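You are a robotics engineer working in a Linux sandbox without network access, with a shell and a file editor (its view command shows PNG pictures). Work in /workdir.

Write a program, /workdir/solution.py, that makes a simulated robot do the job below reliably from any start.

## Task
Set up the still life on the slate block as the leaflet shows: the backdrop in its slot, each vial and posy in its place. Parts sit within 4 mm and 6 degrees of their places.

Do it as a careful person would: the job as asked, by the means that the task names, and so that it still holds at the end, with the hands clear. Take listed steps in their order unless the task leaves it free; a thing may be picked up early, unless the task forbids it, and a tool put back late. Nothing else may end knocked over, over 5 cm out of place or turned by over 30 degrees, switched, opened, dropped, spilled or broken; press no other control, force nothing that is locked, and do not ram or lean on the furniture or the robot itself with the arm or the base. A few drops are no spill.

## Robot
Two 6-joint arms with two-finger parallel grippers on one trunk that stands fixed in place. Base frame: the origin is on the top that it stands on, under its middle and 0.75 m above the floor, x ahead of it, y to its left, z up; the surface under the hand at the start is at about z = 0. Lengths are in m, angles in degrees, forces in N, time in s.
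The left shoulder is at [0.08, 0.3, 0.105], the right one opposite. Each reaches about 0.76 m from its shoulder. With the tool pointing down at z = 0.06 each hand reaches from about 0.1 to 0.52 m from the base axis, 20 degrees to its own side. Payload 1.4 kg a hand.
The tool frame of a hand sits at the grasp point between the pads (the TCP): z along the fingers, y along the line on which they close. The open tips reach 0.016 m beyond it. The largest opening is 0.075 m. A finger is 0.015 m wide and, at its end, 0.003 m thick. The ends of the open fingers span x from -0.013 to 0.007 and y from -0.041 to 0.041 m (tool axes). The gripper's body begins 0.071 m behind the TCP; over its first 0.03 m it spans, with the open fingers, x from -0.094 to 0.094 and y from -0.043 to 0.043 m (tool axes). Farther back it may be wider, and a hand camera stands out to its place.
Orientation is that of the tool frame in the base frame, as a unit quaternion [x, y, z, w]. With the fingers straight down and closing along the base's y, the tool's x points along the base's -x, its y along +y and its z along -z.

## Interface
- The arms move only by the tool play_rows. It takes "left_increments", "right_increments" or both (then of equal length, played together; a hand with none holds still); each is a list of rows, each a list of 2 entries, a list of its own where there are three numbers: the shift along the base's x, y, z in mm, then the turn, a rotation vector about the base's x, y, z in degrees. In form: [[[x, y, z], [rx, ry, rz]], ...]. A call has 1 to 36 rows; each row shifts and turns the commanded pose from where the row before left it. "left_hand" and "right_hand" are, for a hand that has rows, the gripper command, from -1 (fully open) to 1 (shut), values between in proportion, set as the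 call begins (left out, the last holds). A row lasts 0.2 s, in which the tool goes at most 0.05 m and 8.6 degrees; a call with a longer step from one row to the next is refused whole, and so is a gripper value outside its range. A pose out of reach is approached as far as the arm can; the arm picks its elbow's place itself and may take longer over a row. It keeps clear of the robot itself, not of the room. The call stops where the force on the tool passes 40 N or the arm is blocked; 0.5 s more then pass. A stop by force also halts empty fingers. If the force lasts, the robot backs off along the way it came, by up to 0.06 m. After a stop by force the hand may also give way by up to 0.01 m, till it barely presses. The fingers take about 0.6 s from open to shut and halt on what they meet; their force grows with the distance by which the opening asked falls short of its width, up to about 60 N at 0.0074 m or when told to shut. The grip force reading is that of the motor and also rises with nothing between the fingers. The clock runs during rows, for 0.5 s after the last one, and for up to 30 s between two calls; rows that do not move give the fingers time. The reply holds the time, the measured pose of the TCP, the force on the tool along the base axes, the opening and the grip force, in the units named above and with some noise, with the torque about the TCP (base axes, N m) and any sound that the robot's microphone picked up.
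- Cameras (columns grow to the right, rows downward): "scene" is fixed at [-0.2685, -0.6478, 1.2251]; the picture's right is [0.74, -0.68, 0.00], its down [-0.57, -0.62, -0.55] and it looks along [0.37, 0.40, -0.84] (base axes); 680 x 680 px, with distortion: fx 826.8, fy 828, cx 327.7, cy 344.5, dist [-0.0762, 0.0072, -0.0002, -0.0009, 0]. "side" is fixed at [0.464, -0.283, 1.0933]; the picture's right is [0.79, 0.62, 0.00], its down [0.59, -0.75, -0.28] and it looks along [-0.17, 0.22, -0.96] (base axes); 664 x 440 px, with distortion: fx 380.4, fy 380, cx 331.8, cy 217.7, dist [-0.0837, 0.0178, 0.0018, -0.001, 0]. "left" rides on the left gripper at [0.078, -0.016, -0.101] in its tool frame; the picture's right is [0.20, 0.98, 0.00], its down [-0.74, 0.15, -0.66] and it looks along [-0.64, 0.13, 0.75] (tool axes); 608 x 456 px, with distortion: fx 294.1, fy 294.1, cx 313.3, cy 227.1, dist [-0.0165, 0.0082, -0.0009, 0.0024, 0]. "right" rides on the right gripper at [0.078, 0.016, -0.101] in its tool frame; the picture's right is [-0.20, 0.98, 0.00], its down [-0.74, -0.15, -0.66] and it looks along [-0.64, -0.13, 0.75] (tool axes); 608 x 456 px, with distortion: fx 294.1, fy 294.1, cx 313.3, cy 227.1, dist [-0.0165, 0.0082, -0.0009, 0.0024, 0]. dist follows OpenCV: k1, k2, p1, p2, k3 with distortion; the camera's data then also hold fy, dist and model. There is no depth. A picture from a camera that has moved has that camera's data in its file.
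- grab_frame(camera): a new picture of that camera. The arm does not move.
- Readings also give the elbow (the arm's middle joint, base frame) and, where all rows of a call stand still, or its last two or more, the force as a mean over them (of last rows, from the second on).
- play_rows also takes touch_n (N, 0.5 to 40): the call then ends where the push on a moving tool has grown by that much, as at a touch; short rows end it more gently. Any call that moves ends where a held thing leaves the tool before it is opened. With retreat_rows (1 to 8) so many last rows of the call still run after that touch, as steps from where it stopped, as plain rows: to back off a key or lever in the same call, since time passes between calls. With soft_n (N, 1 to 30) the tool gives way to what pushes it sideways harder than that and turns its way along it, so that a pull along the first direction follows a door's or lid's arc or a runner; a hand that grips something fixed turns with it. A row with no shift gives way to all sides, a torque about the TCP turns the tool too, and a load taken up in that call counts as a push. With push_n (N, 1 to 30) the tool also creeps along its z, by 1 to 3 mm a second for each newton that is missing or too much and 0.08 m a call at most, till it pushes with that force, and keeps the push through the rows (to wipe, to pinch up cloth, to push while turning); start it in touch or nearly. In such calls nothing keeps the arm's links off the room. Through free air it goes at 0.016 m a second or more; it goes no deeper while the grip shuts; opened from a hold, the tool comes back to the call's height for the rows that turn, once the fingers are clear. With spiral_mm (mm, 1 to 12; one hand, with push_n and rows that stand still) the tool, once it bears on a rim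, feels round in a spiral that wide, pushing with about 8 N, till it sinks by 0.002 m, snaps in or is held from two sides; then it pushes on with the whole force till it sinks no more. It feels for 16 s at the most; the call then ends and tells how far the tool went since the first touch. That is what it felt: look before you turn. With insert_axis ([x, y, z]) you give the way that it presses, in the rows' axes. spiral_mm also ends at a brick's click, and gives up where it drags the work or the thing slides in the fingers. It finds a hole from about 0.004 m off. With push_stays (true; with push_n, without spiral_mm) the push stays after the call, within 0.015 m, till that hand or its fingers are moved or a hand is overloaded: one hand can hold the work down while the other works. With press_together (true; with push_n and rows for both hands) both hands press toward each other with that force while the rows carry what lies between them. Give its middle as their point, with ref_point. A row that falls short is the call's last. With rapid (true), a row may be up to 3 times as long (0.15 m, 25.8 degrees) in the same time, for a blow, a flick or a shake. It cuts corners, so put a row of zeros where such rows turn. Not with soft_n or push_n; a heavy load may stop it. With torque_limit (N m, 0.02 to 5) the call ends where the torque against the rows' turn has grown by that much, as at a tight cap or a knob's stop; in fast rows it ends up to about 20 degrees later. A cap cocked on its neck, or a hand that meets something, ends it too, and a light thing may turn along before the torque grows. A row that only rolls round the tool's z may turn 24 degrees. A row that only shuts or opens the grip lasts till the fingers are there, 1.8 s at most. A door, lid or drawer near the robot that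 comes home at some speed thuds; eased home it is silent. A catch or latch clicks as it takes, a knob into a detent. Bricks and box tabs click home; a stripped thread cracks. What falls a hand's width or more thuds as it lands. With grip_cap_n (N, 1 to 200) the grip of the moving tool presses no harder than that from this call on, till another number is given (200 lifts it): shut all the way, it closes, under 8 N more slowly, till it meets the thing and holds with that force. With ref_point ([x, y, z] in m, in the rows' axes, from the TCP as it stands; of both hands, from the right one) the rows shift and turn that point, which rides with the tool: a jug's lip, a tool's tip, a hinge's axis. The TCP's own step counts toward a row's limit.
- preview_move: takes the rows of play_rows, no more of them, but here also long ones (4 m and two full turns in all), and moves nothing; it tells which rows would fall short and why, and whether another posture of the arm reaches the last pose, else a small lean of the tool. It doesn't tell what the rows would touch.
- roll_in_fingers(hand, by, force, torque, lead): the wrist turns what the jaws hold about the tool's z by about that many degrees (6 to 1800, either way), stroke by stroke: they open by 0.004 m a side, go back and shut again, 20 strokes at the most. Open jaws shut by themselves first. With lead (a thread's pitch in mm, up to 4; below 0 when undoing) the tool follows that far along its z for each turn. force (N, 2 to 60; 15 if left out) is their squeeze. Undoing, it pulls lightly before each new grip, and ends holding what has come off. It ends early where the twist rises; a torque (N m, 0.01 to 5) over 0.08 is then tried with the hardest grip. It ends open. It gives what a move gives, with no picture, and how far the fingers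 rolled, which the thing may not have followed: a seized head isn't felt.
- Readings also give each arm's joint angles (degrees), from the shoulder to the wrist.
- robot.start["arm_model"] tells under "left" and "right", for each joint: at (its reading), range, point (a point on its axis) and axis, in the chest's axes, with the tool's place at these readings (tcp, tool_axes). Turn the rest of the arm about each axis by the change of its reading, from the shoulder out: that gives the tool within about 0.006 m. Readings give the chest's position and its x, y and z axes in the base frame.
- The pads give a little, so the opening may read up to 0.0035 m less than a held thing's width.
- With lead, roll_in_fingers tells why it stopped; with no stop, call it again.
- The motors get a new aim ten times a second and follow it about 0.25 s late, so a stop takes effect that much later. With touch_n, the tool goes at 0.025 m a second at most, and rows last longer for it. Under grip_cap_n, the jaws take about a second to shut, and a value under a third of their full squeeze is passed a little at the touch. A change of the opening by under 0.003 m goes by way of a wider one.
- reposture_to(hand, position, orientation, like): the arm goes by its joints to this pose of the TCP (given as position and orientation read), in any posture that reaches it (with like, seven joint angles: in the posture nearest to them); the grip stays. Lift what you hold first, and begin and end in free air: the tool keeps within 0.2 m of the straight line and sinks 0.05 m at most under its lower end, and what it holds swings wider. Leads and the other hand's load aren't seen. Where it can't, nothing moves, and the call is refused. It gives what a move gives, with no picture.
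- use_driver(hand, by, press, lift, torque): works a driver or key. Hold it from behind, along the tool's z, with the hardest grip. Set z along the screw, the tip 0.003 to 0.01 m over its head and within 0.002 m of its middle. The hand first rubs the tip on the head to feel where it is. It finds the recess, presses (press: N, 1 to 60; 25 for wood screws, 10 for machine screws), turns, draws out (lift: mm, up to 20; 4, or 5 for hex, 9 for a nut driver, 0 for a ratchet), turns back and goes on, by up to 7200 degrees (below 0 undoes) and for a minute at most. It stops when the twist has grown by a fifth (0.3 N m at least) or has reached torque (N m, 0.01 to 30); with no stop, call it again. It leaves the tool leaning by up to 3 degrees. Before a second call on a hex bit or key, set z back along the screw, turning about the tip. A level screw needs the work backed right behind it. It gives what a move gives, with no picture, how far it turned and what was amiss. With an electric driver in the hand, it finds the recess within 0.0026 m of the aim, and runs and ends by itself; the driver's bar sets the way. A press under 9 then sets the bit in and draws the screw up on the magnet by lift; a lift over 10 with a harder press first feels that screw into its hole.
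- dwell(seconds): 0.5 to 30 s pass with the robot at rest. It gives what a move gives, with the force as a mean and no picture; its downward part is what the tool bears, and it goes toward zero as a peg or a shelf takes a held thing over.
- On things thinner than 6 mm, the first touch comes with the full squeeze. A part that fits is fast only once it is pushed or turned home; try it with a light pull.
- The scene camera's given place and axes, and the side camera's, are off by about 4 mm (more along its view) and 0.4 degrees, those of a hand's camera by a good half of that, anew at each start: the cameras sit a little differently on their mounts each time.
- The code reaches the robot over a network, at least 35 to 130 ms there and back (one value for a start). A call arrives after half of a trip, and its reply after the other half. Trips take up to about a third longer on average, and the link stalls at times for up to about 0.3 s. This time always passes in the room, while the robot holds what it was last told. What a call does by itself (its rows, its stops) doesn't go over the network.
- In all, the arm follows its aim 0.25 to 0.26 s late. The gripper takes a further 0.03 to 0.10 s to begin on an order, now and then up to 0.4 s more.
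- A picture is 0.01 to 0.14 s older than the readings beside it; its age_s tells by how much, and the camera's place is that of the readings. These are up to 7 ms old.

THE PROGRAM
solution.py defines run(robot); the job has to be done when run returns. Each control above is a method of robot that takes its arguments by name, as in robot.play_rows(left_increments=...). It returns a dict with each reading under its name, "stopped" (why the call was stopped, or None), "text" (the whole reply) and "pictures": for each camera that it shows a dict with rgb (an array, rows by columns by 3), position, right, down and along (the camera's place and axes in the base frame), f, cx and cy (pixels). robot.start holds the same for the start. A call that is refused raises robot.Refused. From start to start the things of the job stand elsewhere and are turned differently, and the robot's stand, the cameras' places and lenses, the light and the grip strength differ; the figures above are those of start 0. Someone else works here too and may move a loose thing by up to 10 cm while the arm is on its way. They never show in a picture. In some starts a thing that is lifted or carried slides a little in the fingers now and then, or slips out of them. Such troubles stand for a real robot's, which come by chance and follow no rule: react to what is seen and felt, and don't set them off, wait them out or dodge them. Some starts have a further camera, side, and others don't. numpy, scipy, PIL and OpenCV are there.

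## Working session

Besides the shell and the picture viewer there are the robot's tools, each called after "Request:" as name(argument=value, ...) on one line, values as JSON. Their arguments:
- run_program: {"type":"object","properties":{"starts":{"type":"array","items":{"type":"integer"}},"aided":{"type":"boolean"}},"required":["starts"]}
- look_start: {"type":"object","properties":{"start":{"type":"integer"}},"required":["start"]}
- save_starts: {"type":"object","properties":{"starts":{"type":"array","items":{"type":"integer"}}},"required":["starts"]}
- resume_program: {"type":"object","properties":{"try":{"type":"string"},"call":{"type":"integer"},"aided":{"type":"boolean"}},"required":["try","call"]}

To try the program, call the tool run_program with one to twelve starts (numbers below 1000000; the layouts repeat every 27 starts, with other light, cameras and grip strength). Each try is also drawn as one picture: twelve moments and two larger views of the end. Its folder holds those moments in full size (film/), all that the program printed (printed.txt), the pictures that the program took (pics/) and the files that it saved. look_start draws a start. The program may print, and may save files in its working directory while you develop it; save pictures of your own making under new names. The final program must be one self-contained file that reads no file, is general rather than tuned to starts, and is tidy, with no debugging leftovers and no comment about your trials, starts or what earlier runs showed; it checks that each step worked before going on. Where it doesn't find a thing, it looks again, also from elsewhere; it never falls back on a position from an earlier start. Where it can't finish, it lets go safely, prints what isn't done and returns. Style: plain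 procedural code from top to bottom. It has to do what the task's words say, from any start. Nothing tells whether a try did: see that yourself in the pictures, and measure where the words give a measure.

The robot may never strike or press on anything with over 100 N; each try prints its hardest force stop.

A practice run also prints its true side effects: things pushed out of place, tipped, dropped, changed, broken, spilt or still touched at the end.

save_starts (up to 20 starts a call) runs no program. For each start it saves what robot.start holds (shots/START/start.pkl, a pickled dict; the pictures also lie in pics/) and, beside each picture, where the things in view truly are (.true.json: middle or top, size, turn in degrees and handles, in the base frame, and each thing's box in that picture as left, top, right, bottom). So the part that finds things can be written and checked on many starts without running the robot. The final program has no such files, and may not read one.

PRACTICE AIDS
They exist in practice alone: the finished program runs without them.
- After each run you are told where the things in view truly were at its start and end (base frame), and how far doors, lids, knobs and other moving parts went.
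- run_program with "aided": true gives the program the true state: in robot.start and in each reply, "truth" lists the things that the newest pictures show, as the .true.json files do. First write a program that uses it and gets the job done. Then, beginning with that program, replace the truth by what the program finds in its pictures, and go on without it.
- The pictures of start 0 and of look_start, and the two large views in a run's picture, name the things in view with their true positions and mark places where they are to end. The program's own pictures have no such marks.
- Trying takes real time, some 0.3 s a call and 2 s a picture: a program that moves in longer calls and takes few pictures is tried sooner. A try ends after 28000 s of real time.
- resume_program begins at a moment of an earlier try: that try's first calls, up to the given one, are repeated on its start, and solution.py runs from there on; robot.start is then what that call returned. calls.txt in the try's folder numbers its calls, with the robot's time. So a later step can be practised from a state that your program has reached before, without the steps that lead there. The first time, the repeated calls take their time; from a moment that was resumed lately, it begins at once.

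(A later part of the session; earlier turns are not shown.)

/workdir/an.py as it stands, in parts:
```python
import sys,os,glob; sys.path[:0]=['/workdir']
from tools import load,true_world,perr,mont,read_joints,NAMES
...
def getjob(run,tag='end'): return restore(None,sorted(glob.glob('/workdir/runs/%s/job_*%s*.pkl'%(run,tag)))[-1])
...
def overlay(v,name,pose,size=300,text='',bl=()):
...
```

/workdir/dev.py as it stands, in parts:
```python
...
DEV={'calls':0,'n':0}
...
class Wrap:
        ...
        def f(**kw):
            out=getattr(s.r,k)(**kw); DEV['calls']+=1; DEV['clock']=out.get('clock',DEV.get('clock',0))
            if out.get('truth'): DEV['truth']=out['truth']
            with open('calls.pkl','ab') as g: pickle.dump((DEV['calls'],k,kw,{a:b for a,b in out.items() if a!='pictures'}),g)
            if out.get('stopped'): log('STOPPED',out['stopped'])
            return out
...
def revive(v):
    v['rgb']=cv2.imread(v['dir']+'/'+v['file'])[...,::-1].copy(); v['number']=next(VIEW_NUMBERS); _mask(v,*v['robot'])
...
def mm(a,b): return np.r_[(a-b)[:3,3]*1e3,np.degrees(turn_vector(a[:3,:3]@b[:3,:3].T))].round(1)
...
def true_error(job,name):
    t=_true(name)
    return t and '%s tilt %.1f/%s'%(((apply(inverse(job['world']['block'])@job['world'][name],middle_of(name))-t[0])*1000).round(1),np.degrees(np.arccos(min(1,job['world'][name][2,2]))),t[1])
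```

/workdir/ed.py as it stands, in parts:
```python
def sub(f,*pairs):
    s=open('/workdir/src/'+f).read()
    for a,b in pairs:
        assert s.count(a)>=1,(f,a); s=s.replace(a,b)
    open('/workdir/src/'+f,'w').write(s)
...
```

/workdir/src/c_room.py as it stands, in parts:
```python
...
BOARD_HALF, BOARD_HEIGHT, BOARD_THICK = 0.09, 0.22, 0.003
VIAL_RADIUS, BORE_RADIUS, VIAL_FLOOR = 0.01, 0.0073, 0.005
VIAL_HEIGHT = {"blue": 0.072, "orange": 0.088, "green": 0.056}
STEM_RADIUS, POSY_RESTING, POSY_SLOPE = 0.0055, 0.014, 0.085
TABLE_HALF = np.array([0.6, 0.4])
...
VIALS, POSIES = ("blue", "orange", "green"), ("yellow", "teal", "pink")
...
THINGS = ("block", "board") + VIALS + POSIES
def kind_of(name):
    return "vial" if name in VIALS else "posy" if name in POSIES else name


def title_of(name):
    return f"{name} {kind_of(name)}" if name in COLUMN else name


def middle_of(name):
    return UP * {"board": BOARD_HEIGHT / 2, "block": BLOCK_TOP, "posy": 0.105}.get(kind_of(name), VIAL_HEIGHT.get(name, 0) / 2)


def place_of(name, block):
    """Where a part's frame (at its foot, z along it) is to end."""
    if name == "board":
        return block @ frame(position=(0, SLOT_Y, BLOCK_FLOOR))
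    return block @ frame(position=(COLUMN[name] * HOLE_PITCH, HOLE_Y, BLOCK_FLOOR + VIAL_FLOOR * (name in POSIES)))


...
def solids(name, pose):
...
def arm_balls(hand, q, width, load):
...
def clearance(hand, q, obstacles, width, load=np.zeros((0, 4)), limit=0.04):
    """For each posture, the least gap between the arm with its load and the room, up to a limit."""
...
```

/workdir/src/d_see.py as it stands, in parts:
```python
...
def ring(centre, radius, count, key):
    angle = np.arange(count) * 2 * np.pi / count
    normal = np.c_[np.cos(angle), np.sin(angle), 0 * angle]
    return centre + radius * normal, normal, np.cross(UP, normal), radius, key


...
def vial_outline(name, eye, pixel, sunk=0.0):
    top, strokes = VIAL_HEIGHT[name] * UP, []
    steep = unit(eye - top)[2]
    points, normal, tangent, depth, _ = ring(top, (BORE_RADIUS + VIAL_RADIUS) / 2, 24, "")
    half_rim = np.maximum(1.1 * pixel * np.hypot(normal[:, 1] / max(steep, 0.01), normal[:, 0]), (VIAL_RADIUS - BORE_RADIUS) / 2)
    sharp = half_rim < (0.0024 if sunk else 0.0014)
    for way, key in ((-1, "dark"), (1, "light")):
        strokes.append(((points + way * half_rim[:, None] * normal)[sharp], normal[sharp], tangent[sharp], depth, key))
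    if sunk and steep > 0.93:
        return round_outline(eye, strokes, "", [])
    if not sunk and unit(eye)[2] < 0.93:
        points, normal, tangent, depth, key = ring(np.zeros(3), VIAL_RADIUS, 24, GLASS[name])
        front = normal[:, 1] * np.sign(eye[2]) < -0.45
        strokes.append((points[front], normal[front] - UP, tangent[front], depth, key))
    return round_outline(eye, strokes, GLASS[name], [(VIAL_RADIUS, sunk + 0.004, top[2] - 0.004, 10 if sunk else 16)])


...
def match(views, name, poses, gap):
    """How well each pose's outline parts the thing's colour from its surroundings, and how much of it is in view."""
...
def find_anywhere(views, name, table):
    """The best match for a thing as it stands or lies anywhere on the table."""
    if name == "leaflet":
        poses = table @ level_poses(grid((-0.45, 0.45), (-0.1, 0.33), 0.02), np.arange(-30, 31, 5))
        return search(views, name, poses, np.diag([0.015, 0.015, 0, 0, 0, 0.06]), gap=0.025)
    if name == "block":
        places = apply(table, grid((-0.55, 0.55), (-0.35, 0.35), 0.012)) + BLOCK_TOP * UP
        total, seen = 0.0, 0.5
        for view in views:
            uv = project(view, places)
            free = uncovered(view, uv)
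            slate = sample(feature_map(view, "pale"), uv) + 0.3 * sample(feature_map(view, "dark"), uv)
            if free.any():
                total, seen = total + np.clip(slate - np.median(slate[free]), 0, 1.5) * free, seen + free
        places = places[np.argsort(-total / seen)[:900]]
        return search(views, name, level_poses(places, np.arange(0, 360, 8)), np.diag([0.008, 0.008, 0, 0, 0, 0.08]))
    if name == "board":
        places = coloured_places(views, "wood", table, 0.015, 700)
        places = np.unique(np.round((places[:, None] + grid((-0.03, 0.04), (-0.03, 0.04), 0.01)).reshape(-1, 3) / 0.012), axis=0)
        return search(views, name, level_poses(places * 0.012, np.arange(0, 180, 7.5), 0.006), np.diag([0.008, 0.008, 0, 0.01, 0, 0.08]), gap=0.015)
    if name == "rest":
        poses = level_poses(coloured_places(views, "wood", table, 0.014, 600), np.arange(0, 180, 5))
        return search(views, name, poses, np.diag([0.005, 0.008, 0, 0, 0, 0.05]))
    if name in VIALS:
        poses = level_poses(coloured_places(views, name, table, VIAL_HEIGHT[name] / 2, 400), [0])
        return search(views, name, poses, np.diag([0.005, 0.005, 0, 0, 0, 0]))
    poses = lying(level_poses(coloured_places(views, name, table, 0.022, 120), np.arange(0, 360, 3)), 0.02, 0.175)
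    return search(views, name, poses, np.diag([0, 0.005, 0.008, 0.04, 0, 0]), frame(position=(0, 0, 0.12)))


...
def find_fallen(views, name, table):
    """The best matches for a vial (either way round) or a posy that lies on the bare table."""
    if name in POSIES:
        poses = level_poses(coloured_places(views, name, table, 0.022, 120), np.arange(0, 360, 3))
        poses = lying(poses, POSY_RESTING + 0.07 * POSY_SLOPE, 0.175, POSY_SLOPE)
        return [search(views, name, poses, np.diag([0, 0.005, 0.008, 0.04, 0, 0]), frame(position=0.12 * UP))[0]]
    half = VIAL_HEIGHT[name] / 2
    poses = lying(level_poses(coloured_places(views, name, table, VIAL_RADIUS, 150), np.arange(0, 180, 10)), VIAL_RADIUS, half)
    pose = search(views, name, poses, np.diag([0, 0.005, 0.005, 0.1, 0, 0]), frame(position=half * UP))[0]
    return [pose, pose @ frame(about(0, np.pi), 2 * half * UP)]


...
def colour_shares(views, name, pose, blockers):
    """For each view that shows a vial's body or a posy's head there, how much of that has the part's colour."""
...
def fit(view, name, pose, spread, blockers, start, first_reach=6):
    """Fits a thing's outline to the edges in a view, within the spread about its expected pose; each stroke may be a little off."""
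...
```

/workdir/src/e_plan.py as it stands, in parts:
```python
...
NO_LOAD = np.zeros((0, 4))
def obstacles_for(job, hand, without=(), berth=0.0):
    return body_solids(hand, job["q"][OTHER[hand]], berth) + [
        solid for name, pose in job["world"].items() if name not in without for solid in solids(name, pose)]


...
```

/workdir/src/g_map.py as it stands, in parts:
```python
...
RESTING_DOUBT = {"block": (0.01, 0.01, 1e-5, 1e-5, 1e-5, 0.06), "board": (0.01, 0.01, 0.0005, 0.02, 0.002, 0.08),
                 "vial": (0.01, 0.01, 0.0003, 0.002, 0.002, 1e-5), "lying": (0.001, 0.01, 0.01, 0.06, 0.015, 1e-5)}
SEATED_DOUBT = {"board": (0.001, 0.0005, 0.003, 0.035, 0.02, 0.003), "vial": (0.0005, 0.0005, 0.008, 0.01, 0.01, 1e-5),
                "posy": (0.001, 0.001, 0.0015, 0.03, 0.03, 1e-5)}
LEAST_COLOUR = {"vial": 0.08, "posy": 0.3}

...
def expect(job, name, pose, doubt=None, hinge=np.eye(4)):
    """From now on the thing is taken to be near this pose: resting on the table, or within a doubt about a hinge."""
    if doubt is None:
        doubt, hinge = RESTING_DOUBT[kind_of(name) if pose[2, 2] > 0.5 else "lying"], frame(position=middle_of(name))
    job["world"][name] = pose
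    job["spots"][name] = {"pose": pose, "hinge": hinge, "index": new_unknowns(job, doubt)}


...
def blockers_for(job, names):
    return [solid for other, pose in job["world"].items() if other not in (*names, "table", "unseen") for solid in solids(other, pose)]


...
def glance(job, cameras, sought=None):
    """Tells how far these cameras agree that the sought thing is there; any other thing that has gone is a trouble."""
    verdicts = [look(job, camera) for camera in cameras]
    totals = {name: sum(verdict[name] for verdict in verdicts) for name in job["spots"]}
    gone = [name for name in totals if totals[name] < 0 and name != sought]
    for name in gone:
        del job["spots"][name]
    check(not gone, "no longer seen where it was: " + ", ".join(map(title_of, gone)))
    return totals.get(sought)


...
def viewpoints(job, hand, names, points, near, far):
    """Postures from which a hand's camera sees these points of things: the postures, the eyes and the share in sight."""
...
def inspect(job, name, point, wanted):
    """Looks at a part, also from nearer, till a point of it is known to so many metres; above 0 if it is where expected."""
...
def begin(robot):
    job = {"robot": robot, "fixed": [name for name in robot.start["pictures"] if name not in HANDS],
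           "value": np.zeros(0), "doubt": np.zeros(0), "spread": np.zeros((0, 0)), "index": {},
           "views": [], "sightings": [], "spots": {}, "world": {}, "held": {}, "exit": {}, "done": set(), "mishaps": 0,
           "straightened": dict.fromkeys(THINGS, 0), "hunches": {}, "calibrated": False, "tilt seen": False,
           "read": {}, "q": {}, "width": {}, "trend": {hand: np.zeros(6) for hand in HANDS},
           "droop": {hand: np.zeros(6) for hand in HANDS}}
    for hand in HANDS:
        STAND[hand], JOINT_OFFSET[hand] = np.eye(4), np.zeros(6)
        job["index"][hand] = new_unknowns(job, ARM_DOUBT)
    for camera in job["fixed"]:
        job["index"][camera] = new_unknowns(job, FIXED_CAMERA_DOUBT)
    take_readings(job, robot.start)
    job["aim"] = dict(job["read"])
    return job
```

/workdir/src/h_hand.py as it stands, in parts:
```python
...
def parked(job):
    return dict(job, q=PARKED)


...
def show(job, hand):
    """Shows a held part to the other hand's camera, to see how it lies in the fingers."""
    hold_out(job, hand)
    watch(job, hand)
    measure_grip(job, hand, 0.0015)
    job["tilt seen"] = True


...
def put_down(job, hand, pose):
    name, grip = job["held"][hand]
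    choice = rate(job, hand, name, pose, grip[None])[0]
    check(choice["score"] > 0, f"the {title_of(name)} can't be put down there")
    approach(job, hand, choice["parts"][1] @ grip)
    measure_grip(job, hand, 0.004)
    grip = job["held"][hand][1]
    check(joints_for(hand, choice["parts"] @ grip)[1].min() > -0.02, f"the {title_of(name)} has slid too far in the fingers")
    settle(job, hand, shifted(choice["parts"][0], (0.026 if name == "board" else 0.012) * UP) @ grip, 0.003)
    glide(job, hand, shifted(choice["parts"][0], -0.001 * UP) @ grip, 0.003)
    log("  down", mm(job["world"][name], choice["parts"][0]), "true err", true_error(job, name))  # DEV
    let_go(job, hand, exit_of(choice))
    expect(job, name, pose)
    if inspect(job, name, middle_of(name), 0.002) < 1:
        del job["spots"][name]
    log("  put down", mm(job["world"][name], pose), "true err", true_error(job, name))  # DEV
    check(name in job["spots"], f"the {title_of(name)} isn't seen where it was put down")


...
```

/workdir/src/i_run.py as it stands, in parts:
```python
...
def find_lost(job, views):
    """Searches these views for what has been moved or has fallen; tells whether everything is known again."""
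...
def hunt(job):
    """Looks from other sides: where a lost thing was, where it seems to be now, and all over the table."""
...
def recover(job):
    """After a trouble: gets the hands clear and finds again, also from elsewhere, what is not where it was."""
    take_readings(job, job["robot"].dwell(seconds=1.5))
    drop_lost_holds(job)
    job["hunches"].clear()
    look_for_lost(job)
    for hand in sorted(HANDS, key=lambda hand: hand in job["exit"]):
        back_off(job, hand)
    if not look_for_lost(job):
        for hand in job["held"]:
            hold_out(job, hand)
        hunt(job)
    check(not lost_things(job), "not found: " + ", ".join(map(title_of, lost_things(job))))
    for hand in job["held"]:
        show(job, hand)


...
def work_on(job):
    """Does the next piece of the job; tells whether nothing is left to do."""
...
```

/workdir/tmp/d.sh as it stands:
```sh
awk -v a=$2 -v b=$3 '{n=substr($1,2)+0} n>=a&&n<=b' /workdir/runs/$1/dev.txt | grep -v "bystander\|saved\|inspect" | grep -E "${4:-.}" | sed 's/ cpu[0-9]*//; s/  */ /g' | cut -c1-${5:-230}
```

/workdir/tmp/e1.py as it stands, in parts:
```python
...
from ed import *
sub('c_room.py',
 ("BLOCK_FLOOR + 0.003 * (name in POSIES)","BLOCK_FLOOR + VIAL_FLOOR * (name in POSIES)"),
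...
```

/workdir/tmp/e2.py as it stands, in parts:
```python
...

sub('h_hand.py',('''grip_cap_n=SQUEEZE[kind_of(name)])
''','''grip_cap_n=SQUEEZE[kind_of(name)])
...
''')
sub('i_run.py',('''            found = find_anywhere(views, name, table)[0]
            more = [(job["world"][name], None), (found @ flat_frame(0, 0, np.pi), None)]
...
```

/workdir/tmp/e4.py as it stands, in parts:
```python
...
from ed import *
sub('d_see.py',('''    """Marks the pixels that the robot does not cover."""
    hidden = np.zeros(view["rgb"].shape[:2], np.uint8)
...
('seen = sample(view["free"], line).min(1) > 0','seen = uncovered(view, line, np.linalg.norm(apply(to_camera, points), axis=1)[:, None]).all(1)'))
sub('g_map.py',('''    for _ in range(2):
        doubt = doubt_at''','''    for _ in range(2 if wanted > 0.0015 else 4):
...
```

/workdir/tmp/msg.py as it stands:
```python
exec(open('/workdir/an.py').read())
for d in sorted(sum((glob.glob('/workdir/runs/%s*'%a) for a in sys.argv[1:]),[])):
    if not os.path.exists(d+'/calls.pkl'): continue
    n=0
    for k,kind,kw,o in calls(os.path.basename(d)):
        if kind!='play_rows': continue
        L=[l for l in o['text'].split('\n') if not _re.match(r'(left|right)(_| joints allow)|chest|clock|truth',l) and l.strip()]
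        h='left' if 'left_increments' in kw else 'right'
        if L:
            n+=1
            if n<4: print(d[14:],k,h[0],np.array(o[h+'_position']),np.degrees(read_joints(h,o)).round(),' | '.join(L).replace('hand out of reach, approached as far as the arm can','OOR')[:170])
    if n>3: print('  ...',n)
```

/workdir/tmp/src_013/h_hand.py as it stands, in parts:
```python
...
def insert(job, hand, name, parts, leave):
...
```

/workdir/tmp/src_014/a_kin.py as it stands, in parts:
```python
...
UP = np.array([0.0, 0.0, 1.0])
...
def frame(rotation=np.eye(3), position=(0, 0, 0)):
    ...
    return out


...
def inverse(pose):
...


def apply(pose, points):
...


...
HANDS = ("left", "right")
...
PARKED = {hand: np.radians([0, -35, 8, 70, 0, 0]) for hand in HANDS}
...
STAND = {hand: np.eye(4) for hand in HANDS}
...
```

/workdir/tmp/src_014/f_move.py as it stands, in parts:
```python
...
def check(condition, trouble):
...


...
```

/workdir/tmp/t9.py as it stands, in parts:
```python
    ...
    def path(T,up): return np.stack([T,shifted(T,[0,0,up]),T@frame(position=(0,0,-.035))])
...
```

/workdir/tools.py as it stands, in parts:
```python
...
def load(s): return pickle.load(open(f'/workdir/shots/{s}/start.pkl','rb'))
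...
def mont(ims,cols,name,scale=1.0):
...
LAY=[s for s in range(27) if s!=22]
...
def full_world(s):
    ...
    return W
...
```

```bash
cd /workdir && python - <<'E'
import sys; sys.path.insert(0,'/workdir')
from ed import *
sub('d_see.py',('ring(top, (BORE_RADIUS + VIAL_RADIUS) / 2, 24, "")','ring(top, RIM_RADIUS, 24, "")'),('(VIAL_RADIUS - BORE_RADIUS) / 2)','RIM_HALF)'))
sub('c_room.py',("VIAL_RADIUS, BORE_RADIUS, VIAL_FLOOR = 0.01, 0.0073, 0.005","VIAL_RADIUS, VIAL_FLOOR, RIM_RADIUS, RIM_HALF = 0.01, 0.005, 0.00865, 0.00135"))
E
grep -n BORE src/*.py; cat > tmp/t20.py <<'E'
exec(open('/workdir/an.py').read())
C=[]
for p in sorted(glob.glob('/workdir/runs/014*/job_*')):
    name=p[:-4].split('_')[-1]
    if name not in VIALS: continue
    job,a,b,c=pickle.load(open(p,'rb')); STAND.update(a); hand=next(iter(job['held']))
    for v in job['views'][-4:]:
        if v['name']==hand: revive(v); v['in hand']=name; C.append((v,name,job['world'][name]))
for RIM_HALF in (.0009,.001,.0011,.0012,.00135):
    for RIM_RADIUS in (.0085,.0087,.0089):
        F=[max((fit(v,n,P,np.diag([.003]*3+[.02]*3)**2,[],P,r) for r in (6,14)),key=lambda f:f['hits']) for v,n,P in C]
        dz=[np.linalg.norm(apply(f['pose'],VIAL_HEIGHT[n]*UP)-v['pose'][:3,3])-np.linalg.norm(apply(P,VIAL_HEIGHT[n]*UP)-v['pose'][:3,3]) for f,(v,n,P) in zip(F,C)]
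        print(RIM_HALF,RIM_RADIUS,np.percentile([f['share'] for f in F],[10,50,90]).round(2),np.percentile(np.array(dz)*1000,[25,50,75]).round(1))
E
python tmp/t20.py
```

```text
0.0009 0.0085 [0.89 0.98 1.  ] [-1.8 -1.4  0.8]
0.0009 0.0087 [0.89 0.98 1.  ] [0.3 0.9 1.2]
0.0009 0.0089 [0.88 0.96 1.  ] [1.9 2.6 3.1]
0.001 0.0085 [0.89 0.98 1.  ] [-1.6 -1.1  0.8]
0.001 0.0087 [0.89 0.98 1.  ] [0.5 1.1 1.5]
0.001 0.0089 [0.92 0.98 1.  ] [2.  2.8 3.3]
0.0011 0.0085 [0.89 0.98 1.  ] [-1.3 -0.7  0.7]
0.0011 0.0087 [0.91 0.98 1.  ] [0.6 1.3 1.7]
0.0011 0.0089 [0.92 0.98 1.  ] [2.2 2.9 3.7]
0.0012 0.0085 [0.83 0.91 0.96] [-1.  -0.4  0.8]
0.0012 0.0087 [0.89 0.95 0.98] [0.8 1.4 1.9]
0.0012 0.0089 [0.91 0.97 1.  ] [2.4 3.  3.9]
0.00135 0.0085 [0.56 0.61 0.94] [-0.1  0.3  1.2]
0.00135 0.0087 [0.58 0.67 0.94] [1.3 2.  2.5]
0.00135 0.0089 [0.61 0.79 0.94] [2.3 3.4 4.2]
```

```bash
cd /workdir && sed -i 's/0.01, 0.005, 0.00865, 0.00135/0.01, 0.005, 0.0086, 0.001/' src/c_room.py && ls runs/014_start{1,6,26}/job_*trouble* | sed 's/runs.014_//' | tr '\n' ' '; sh tmp/d.sh 014_start1 700 9999 'TROUBLE|FOUND|PLAN' 170 | head -20; sh tmp/d.sh 014_start26 520 570 'TROUBLE|FOUND|PLAN|STR|REV' 170; cat > tmp/t21.py <<'E'
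exec(open('/workdir/an.py').read())
def log(*a): print('  ',*a)
run,tag,names,n=sys.argv[1:5]
B=getjob(run,'cal')['world']['block']; job=getjob(run,tag)
for v in job['views']: v['seated']=set(job['done'])-set(names.split(',')); v['in hand']=None
job['world']['block']=B
for p in job['done']: job['world'][p]=place_of(p,B)
views=job['views'][-int(n):]; print([v['file'][2:-4] for v in views])
job['sightings']=[s for s in job['sightings'] if not any(s['view'] is v for v in views)]
for k in names.split(','): job['spots'].pop(k,None); job['done'].discard(k)
job['hunches']={}; t=time.time(); print(find_lost(job,views),time.time()-t,'moved',mm(job['world']['block'],B))
E
python tmp/t21.py 014_start4 302 block 4; python tmp/t21.py 014_start4 321 block 4;  python tmp/t21.py 014_start6 697 block,teal 4; python tmp/t21.py 014_start1 708 block,teal 4
```

```text
start1/job_389_trouble.pkl start1/job_452_trouble.pkl start1/job_708_trouble.pkl start1/job_723_trouble.pkl start1/job_744_trouble.pkl start1/job_823_trouble.pkl start1/job_841_trouble.pkl start1/job_858_trouble.pkl start1/job_875_trouble.pkl start1/job_892_trouble.pkl start1/job_909_trouble.pkl start1/job_926_trouble.pkl start1/job_943_trouble.pkl start26/job_532_trouble.pkl start26/job_559_trouble.pkl start6/job_219_trouble.pkl start6/job_472_trouble.pkl start6/job_692_trouble.pkl start6/job_697_trouble.pkl start6/job_748_trouble.pkl start6/job_765_trouble.pkl start6/job_771_trouble.pkl start6/job_772_trouble.pkl start6/job_773_trouble.pkl start6/job_774_trouble.pkl start6/job_775_trouble.pkl start6/job_776_trouble.pkl start6/job_777_trouble.pkl [708 1324s] TROUBLE the teal posy isn't seen in its place ['work_on', 'bring', 'set_in', 'lower', 'review']
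[713 1326s] FOUND teal [268.36 16.47 19.29] [ 0.88 -0.47 0.01] true err [ 8. -18.4 4.8] tilt 89.7/85
[714 1332s] PLAN teal 0.011 left (-6,102,100) None
[723 1342s] TROUBLE no longer seen where it was: teal posy ['work_on', 'bring', 'reach_and_grip', 'glance']
[735 1351s] FOUND teal [265.26 14.31 19.97] [ 0.9 -0.44 0. ] true err [ 9.7 -18.3 5. ] tilt 90.0/85
[735 1351s] PLAN teal 0.01 left (-6,102,100) None
[744 1364s] TROUBLE no longer seen where it was: teal posy ['work_on', 'bring', 'reach_and_grip', 'glance']
[756 1374s] FOUND teal [267.47 10.4 6.14] [ 0.9 -0.43 0.08] true err [ 6.3 -18. 0. ] tilt 85.1/85
[756 1374s] PLAN pink 0.012 right (-5,99,125) [ 0.25 -0.3 0.01]
[790 1432s] PLAN pink 0.01 left (4,109,-42) None
[841 1515s] TROUBLE not found: block ['recover']
[858 1540s] TROUBLE not found: block ['recover']
[875 1568s] TROUBLE not found: block ['recover']
[892 1600s] TROUBLE not found: block ['recover']
[909 1629s] TROUBLE not found: block ['recover']
[926 1659s] TROUBLE not found: block ['recover']
[943 1692s] TROUBLE not found: block ['recover']
[537 986s] FOUND block [292. 213. -0.] [0. 0. 1.] true err [-0. 0. 15.] tilt 0.0/0
[537 986s] FOUND teal [297.19 229.05 11.32] [-0.02 -0.05 1. ] true err [-0.2 6.2 -1.8] tilt 2.9/1
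[540 998s] STRAIGHTEN teal 0.013 left (0,104,82)
[559 1029s] TROUBLE the left hand was stopped on leaving the teal posy ['work_on', 'straighten', 'lower', 'let_go']
[564 1031s] FOUND teal [296.58 229.63 9.96] [-0. -0.01 1. ] true err [-0.1 -0.1 -3. ] tilt 0.4/0
[566 1041s] PLAN pink 0.009 right (6,79,-95) [0.36 0.04 0.01]
['137_left', '138_scene', '139_side', '140_right']
       try block [317. -85.   0.] [0. 0. 1.] [1, 1, 0, 1] 176
       try block [319. -86.  -0.] [0. 0. 1.] [1, 1, 0, 1] 170
       try block [317. -85.  -0.] [0. 0. 1.] [1, 1, 0, 1] 183
   FOUND block [319.03 -85.95  -0.  ] [0. 0. 1.] true err [-0. -0. 15.] tilt 0.0/0
True 2.66058349609375 moved [-0.2  0.2  0.   0.   0.  -0.1]
['153_scene', '154_side', '155_scene', '156_side']
       try block [319. -83.   0.] [0. 0. 1.] [1, 0, 1, 0] 79
       try block [319. -86.  -0.] [0. 0. 1.] [1, 0, 1, 0] 79
       try block [319. -83.  -0.] [0. 0. 1.] [1, 0, 1, 0] 80
   FOUND block [318.89 -85.83  -0.  ] [0. 0. 1.] true err [-0. -0. 15.] tilt 0.0/0
True 3.0420031547546387 moved [-0.3  0.4  0.  -0.   0.   0. ]
['319_scene', '320_side', '321_left', '322_right']
       try block [ 343. -285.    0.] [0. 0. 1.] [0, 0, 1, 1] 140
       try block [ 342. -271.   -0.] [0. 0. 1.] [0, 0, 0, 1] 107
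       try block [ 343. -285.   -0.] [0. 0. 1.] [0, 0, 1, 1] 140
   FOUND block [ 337.57 -288.41    0.  ] [-0.  0.  1.] true err [ 0. -0. 15.] tilt 0.0/0
       try teal [ 348. -303.   13.] [-0.  0.  1.] [0, 1, 1, 1] 22
   FOUND teal [ 347.44 -303.28   13.  ] [-0.01  0.01  1.  ] true err [-0.1 -0.1 -0. ] tilt 0.6/0
True 4.496567487716675 moved [ -4.3 -17.6   0.    0.   -0.   -5.3]
['332_scene', '333_side', '334_left', '335_left']
       try block [318. -80.   0.] [0. 0. 1.] [1, 0, 1, 1] 313
       try block [303. -89.  -0.] [-0.  0.  1.] [1, 0, 1, 1] 342
       try block [318. -80.  -0.] [-0.  0.  1.] [1, 0, 1, 1] 311
   FOUND block [317.05 -76.46  -0.  ] [-0.  0.  1.] true err [ 0. -0. 15.] tilt 0.0/0
       try teal [283.   8.  20.] [ 0.9  -0.45  0.  ] [0, 0, 1, 1] 76
   FOUND teal [283.46  11.21  19.25] [ 0.88 -0.47  0.  ] true err [-12.1  -1.    4.6] tilt 89.8/85
True 4.5448877811431885 moved [13.7 12.4  0.   0.  -0.   7.9]
```

```bash
cd /workdir && cat >> tmp/t21.py <<'E'
if len(sys.argv)>5:
    k=names.split(',')[-1]; P=[find_anywhere(views,k,job['world']['table'])[0],find_fallen(views,k,job['world']['table'])[0]]
    for p in P: print(p[:3,3]*1000,p[:3,2],colour_shares(views,k,p,blockers_for(job,[k])),match(views,k,p[None],.004))
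    mont([overlay(v,k,p,320,v['name'],blockers_for(job,[k])) for p in P for v in views]+[cv2.resize(img(v),(320,320)) for v in views],4,'ov.png')
E
python tmp/t21.py 014_start1 708 block,teal 4 x | tail -5
```

```text
True 5.27072286605835 moved [13.7 12.4  0.   0.  -0.   7.9]
[285.19   9.4   20.  ] [ 0.89 -0.46  0.  ] [0. 0. 1.] [[0.41]
 [3.09]]
[281.05   4.52   4.93] [ 0.9  -0.43  0.08] [0.   0.   0.87 0.82] [[0.4 ]
 [2.91]]
```

View /workdir/tmp/ov.png

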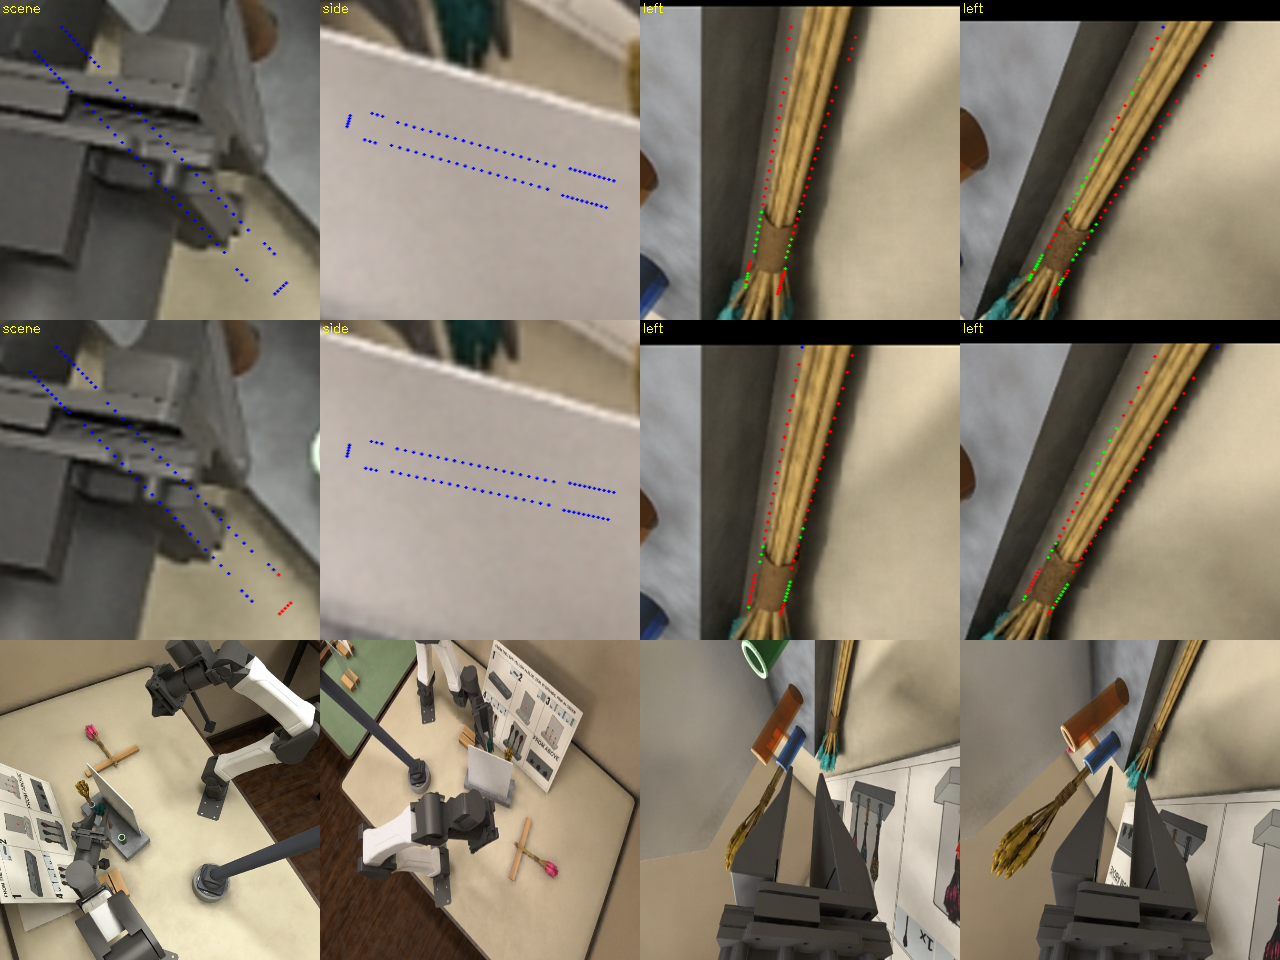

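```bash
cd /workdir && cat > tmp/e5.py <<'E'
import sys; sys.path.insert(0,'/workdir')
from ed import *
sub('g_map.py',('"posy": 0.3}','"posy": 0.2}'),('"lying": (0.001, 0.01, 0.01, 0.06, 0.015, 1e-5)','"lying": (0.001, 0.01, 0.01, 0.06, 0.025, 1e-5)'),
('''        doubt, hinge = RESTING_DOUBT[kind_of(name) if pose[2, 2] > 0.5 else "lying"], frame(position=middle_of(name))
''','''        doubt = RESTING_DOUBT[kind_of(name) if pose[2, 2] > 0.5 else "lying"]
        hinge = frame(position=POSY_HEAD * UP if name in POSIES else middle_of(name))
'''))
sub('c_room.py',("STEM_RADIUS, POSY_RESTING, POSY_SLOPE = 0.0055, 0.014, 0.085","STEM_RADIUS, POSY_HEAD, POSY_RESTING, POSY_SLOPE = 0.0055, 0.175, 0.014, 0.085"))
sub('d_see.py',("0.02, 0.175)","0.02, POSY_HEAD)"),("POSY_SLOPE, 0.175, POSY_SLOPE","POSY_SLOPE, POSY_HEAD, POSY_SLOPE"))
sub('i_run.py',('''                del job["spots"][name]
                job["done"].add(name)
''','''                del job["spots"][name]
                job["done"].add(name)
            job["unconfirmed"].add(name)
'''),
('''    for hand in job["held"]:
        show(job, hand)
''','''    while job["unconfirmed"]:
        confirm(job, job["unconfirmed"].pop())
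    for hand in job["held"]:
        show(job, hand)
'''))
sub('h_hand.py',('''    if inspect(job, name, middle_of(name), 0.002) < 1:
        del job["spots"][name]
    log("  put down", mm(job["world"][name], pose), "true err", true_error(job, name))  # DEV
    check(name in job["spots"], f"the {title_of(name)} isn't seen where it was put down")
''','''    confirm(job, name)


def confirm(job, name):
    """Looks closely whether a loose thing is where it is taken to be; if not, it counts as lost."""
    if name in job["spots"] and inspect(job, name, middle_of(name), 0.002) < 1:
        del job["spots"][name]
        check(False, f"the {title_of(name)} isn't seen where it should be")
    log("  confirmed", name, "true err", true_error(job, name))  # DEV
'''))
sub('g_map.py',('"hunches": {}, "calibrated": False, "tilt seen": False,','"hunches": {}, "unconfirmed": set(), "calibrated": False, "tilt seen": False,'))
E
python tmp/e5.py; python build.py dev.py; OMP_NUM_THREADS=1 python fake.py x 4 6
cat > tmp/t22.py <<'E'
exec(open('/workdir/an.py').read())
from tools import full_world
print([s for s in range(40) if s!=22 and 'side' not in load(s)['pictures']])
for s in (1,4,6):
  for z in (0,-.14):
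    W=full_world(s); W['unseen']=frame(position=z*UP); job=dict(world=W,q=PARKED,held={},width={h:.03 for h in HANDS})
    print(s,z,[(len(viewpoints(job,h,THINGS,W['block'][None,:3,3]+.04*UP,.3,.6)[0]),clearance(h,PARKED[h],obstacles_for(job,h),.03).round(3)) for h in HANDS])
E
python tmp/t22.py
```

```text
The still life is set up. 0 4 clock 830 pics 256 cpu 27 plans 12 set() MB 174
The still life is set up. 1 6 clock 953 pics 279 cpu 38 plans 13 set() MB 175
[]
1 0 [(70, array([0.04])), (15, array([0.04]))]
1 -0.14 [(131, array([0.04])), (128, array([0.04]))]
4 0 [(38, array([-0.])), (11, array([0.04]))]
4 -0.14 [(114, array([-0.])), (152, array([0.04]))]
6 0 [(56, array([-0.])), (2, array([0.04]))]
6 -0.14 [(203, array([-0.])), (41, array([0.04]))]
```

```bash
cd /workdir && cat > tmp/t23.py <<'E'
exec(open('/workdir/an.py').read())
from tools import full_world,LAY
for s in LAY:
    W=full_world(s); print(s,[(n,h,(1000*clearance(h,PARKED[h],solids(n,W[n]),.03)).round()) for n in W for h in HANDS if clearance(h,PARKED[h],solids(n,W[n]),.03)<.035],end=' ')
for r in ('014_start4','014_start6','014_start0'):
    job=getjob(r,'cal'); T=job['world']['table']; print('\n',r,[(q1,(1000*clearance('left',PARKED['left']+[np.radians(q1),0,0,0,0,0],solids('table',T),.03,limit=.2)).round()) for q1 in (0,-10,-20,-30,-45)],clearance('left',PARKED['left'],obstacles_for(parked(job),'left'),.03),mm(T,full_world(int(r[9:]))['table']))
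    c,rad,_,_=arm_balls('left',PARKED['left'][None],.03,NO_LOAD); y=apply(inverse(T),c[0])[:,1]+rad; print(y.max(),c[0][y.argmax()])
E
python tmp/t23.py; python tmp/msg.py 014 | head
```

```text
0 [] 1 [] 2 [('table', 'left', array([9.]))] 3 [('table', 'left', array([-3.]))] 4 [('table', 'left', array([-1.]))] 5 [] 6 [('table', 'left', array([-4.]))] 7 [('table', 'left', array([-4.]))] 8 [] 9 [] 10 [] 11 [] 12 [('table', 'left', array([-5.]))] 13 [] 14 [] 15 [] 16 [] 17 [('table', 'left', array([3.]))] 18 [] 19 [] 20 [('table', 'left', array([-1.]))] 21 [('table', 'left', array([-6.]))] 23 [] 24 [('table', 'left', array([-2.]))] 25 [('table', 'left', array([-4.]))] 26 [] 
 014_start4 [(0, array([-12.])), (-10, array([-16.])), (-20, array([-19.])), (-30, array([-25.])), (-45, array([-28.]))] [-0.01] [11.7 -4.7  0.   0.   0.   0.6]
0.29066740906363076 [0.27 0.32 0.39]

 014_start6 [(0, array([-12.])), (-10, array([-18.])), (-20, array([-19.])), (-30, array([-20.])), (-45, array([-23.]))] [-0.01] [ 7.  -7.9  0.   0.   0.   1.2]
0.2973140958552927 [0.28 0.33 0.39]

 014_start0 [(0, array([54.])), (-10, array([54.])), (-20, array([55.])), (-30, array([55.])), (-45, array([51.]))] [0.04] [ -5.  -13.5   0.    0.    0.    0.1]
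-0.046468386631996275 [0.28 0.33 0.39]
014_start1 705 l [0.33 0.   0.1 ] [-37.  -2.  39.   0. -24. -20.] stopped in row 19 (left hand): the held thing left the tool; the commanded pose is now the measured one
014_start26 530 l [0.32 0.33 0.16] [ 39. -11.  33.  63. -42. -66.] stopped in row 7 (left hand): the held thing left the tool; the commanded pose is now the measured one
014_start26 538 l [0.37 0.28 0.08] [ 20.  26.   7.  87. -59. 108.] left OOR: row 1 (row 1: joint 4 at its end (1 is at the shoulder); short by 0.015 m and 5.0 degrees)
014_start26 559 l [0.28 0.27 0.12] [ 37. -12.  51.  76. -82. 117.] left OOR: row 6 (row 6: joint 6 at its end (1 is at the shoulder); short by 0.007 m and 0.0 degrees)
014_start6 471 r [ 0.6  -0.35  0.02] [ -6.  40. -11.  26.  -3.  24.] stopped in row 1 (right hand): the held thing left the tool; the commanded pose is now the measured one
014_start6 690 r [ 0.33 -0.33  0.13] [-42.  14.  25.  85.  50.  78.] stopped in row 9 (right hand): the held thing left the tool; the commanded pose is now the measured one
```

Request:
save_starts(starts=[100,1001,2002,5003,10004,50005,123456,654321,999999,777])

```text
shots/100: start.pkl, pics/000_scene.true.json, pics/000_right.true.json, pics/000_left.true.json, pics/000_side.true.json
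shots/1001: start.pkl, pics/000_scene.true.json, pics/000_right.true.json, pics/000_left.true.json, pics/000_side.true.json
shots/2002: start.pkl, pics/000_scene.true.json, pics/000_right.true.json, pics/000_left.true.json, pics/000_side.true.json
shots/5003: start.pkl, pics/000_scene.true.json, pics/000_right.true.json, pics/000_left.true.json, pics/000_side.true.json
shots/10004: start.pkl, pics/000_scene.true.json, pics/000_right.true.json, pics/000_left.true.json, pics/000_side.true.json
shots/50005: start.pkl, pics/000_scene.true.json, pics/000_right.true.json, pics/000_left.true.json, pics/000_side.true.json
shots/123456: start.pkl, pics/000_scene.true.json, pics/000_right.true.json, pics/000_left.true.json, pics/000_side.true.json
shots/654321: start.pkl, pics/000_scene.true.json, pics/000_right.true.json, pics/000_left.true.json, pics/000_side.true.json
shots/999999: start.pkl, pics/000_scene.true.json, pics/000_right.true.json, pics/000_left.true.json, pics/000_side.true.json
shots/777: start.pkl, pics/000_scene.true.json, pics/000_right.true.json, pics/000_left.true.json, pics/000_side.true.json
```

```bash
cd /workdir && ls && wc -l src/*.py
```

```text
an.py
build.py
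dev.py
ed.py
fake.py
pics
runs
shots
solution.py
src
start0
tmp
tools.py
   143 src/a_kin.py
    53 src/b_cam.py
   181 src/c_room.py
   408 src/d_see.py
   278 src/e_plan.py
   226 src/f_move.py
   361 src/g_map.py
   357 src/h_hand.py
   172 src/i_run.py
  2179 total
```

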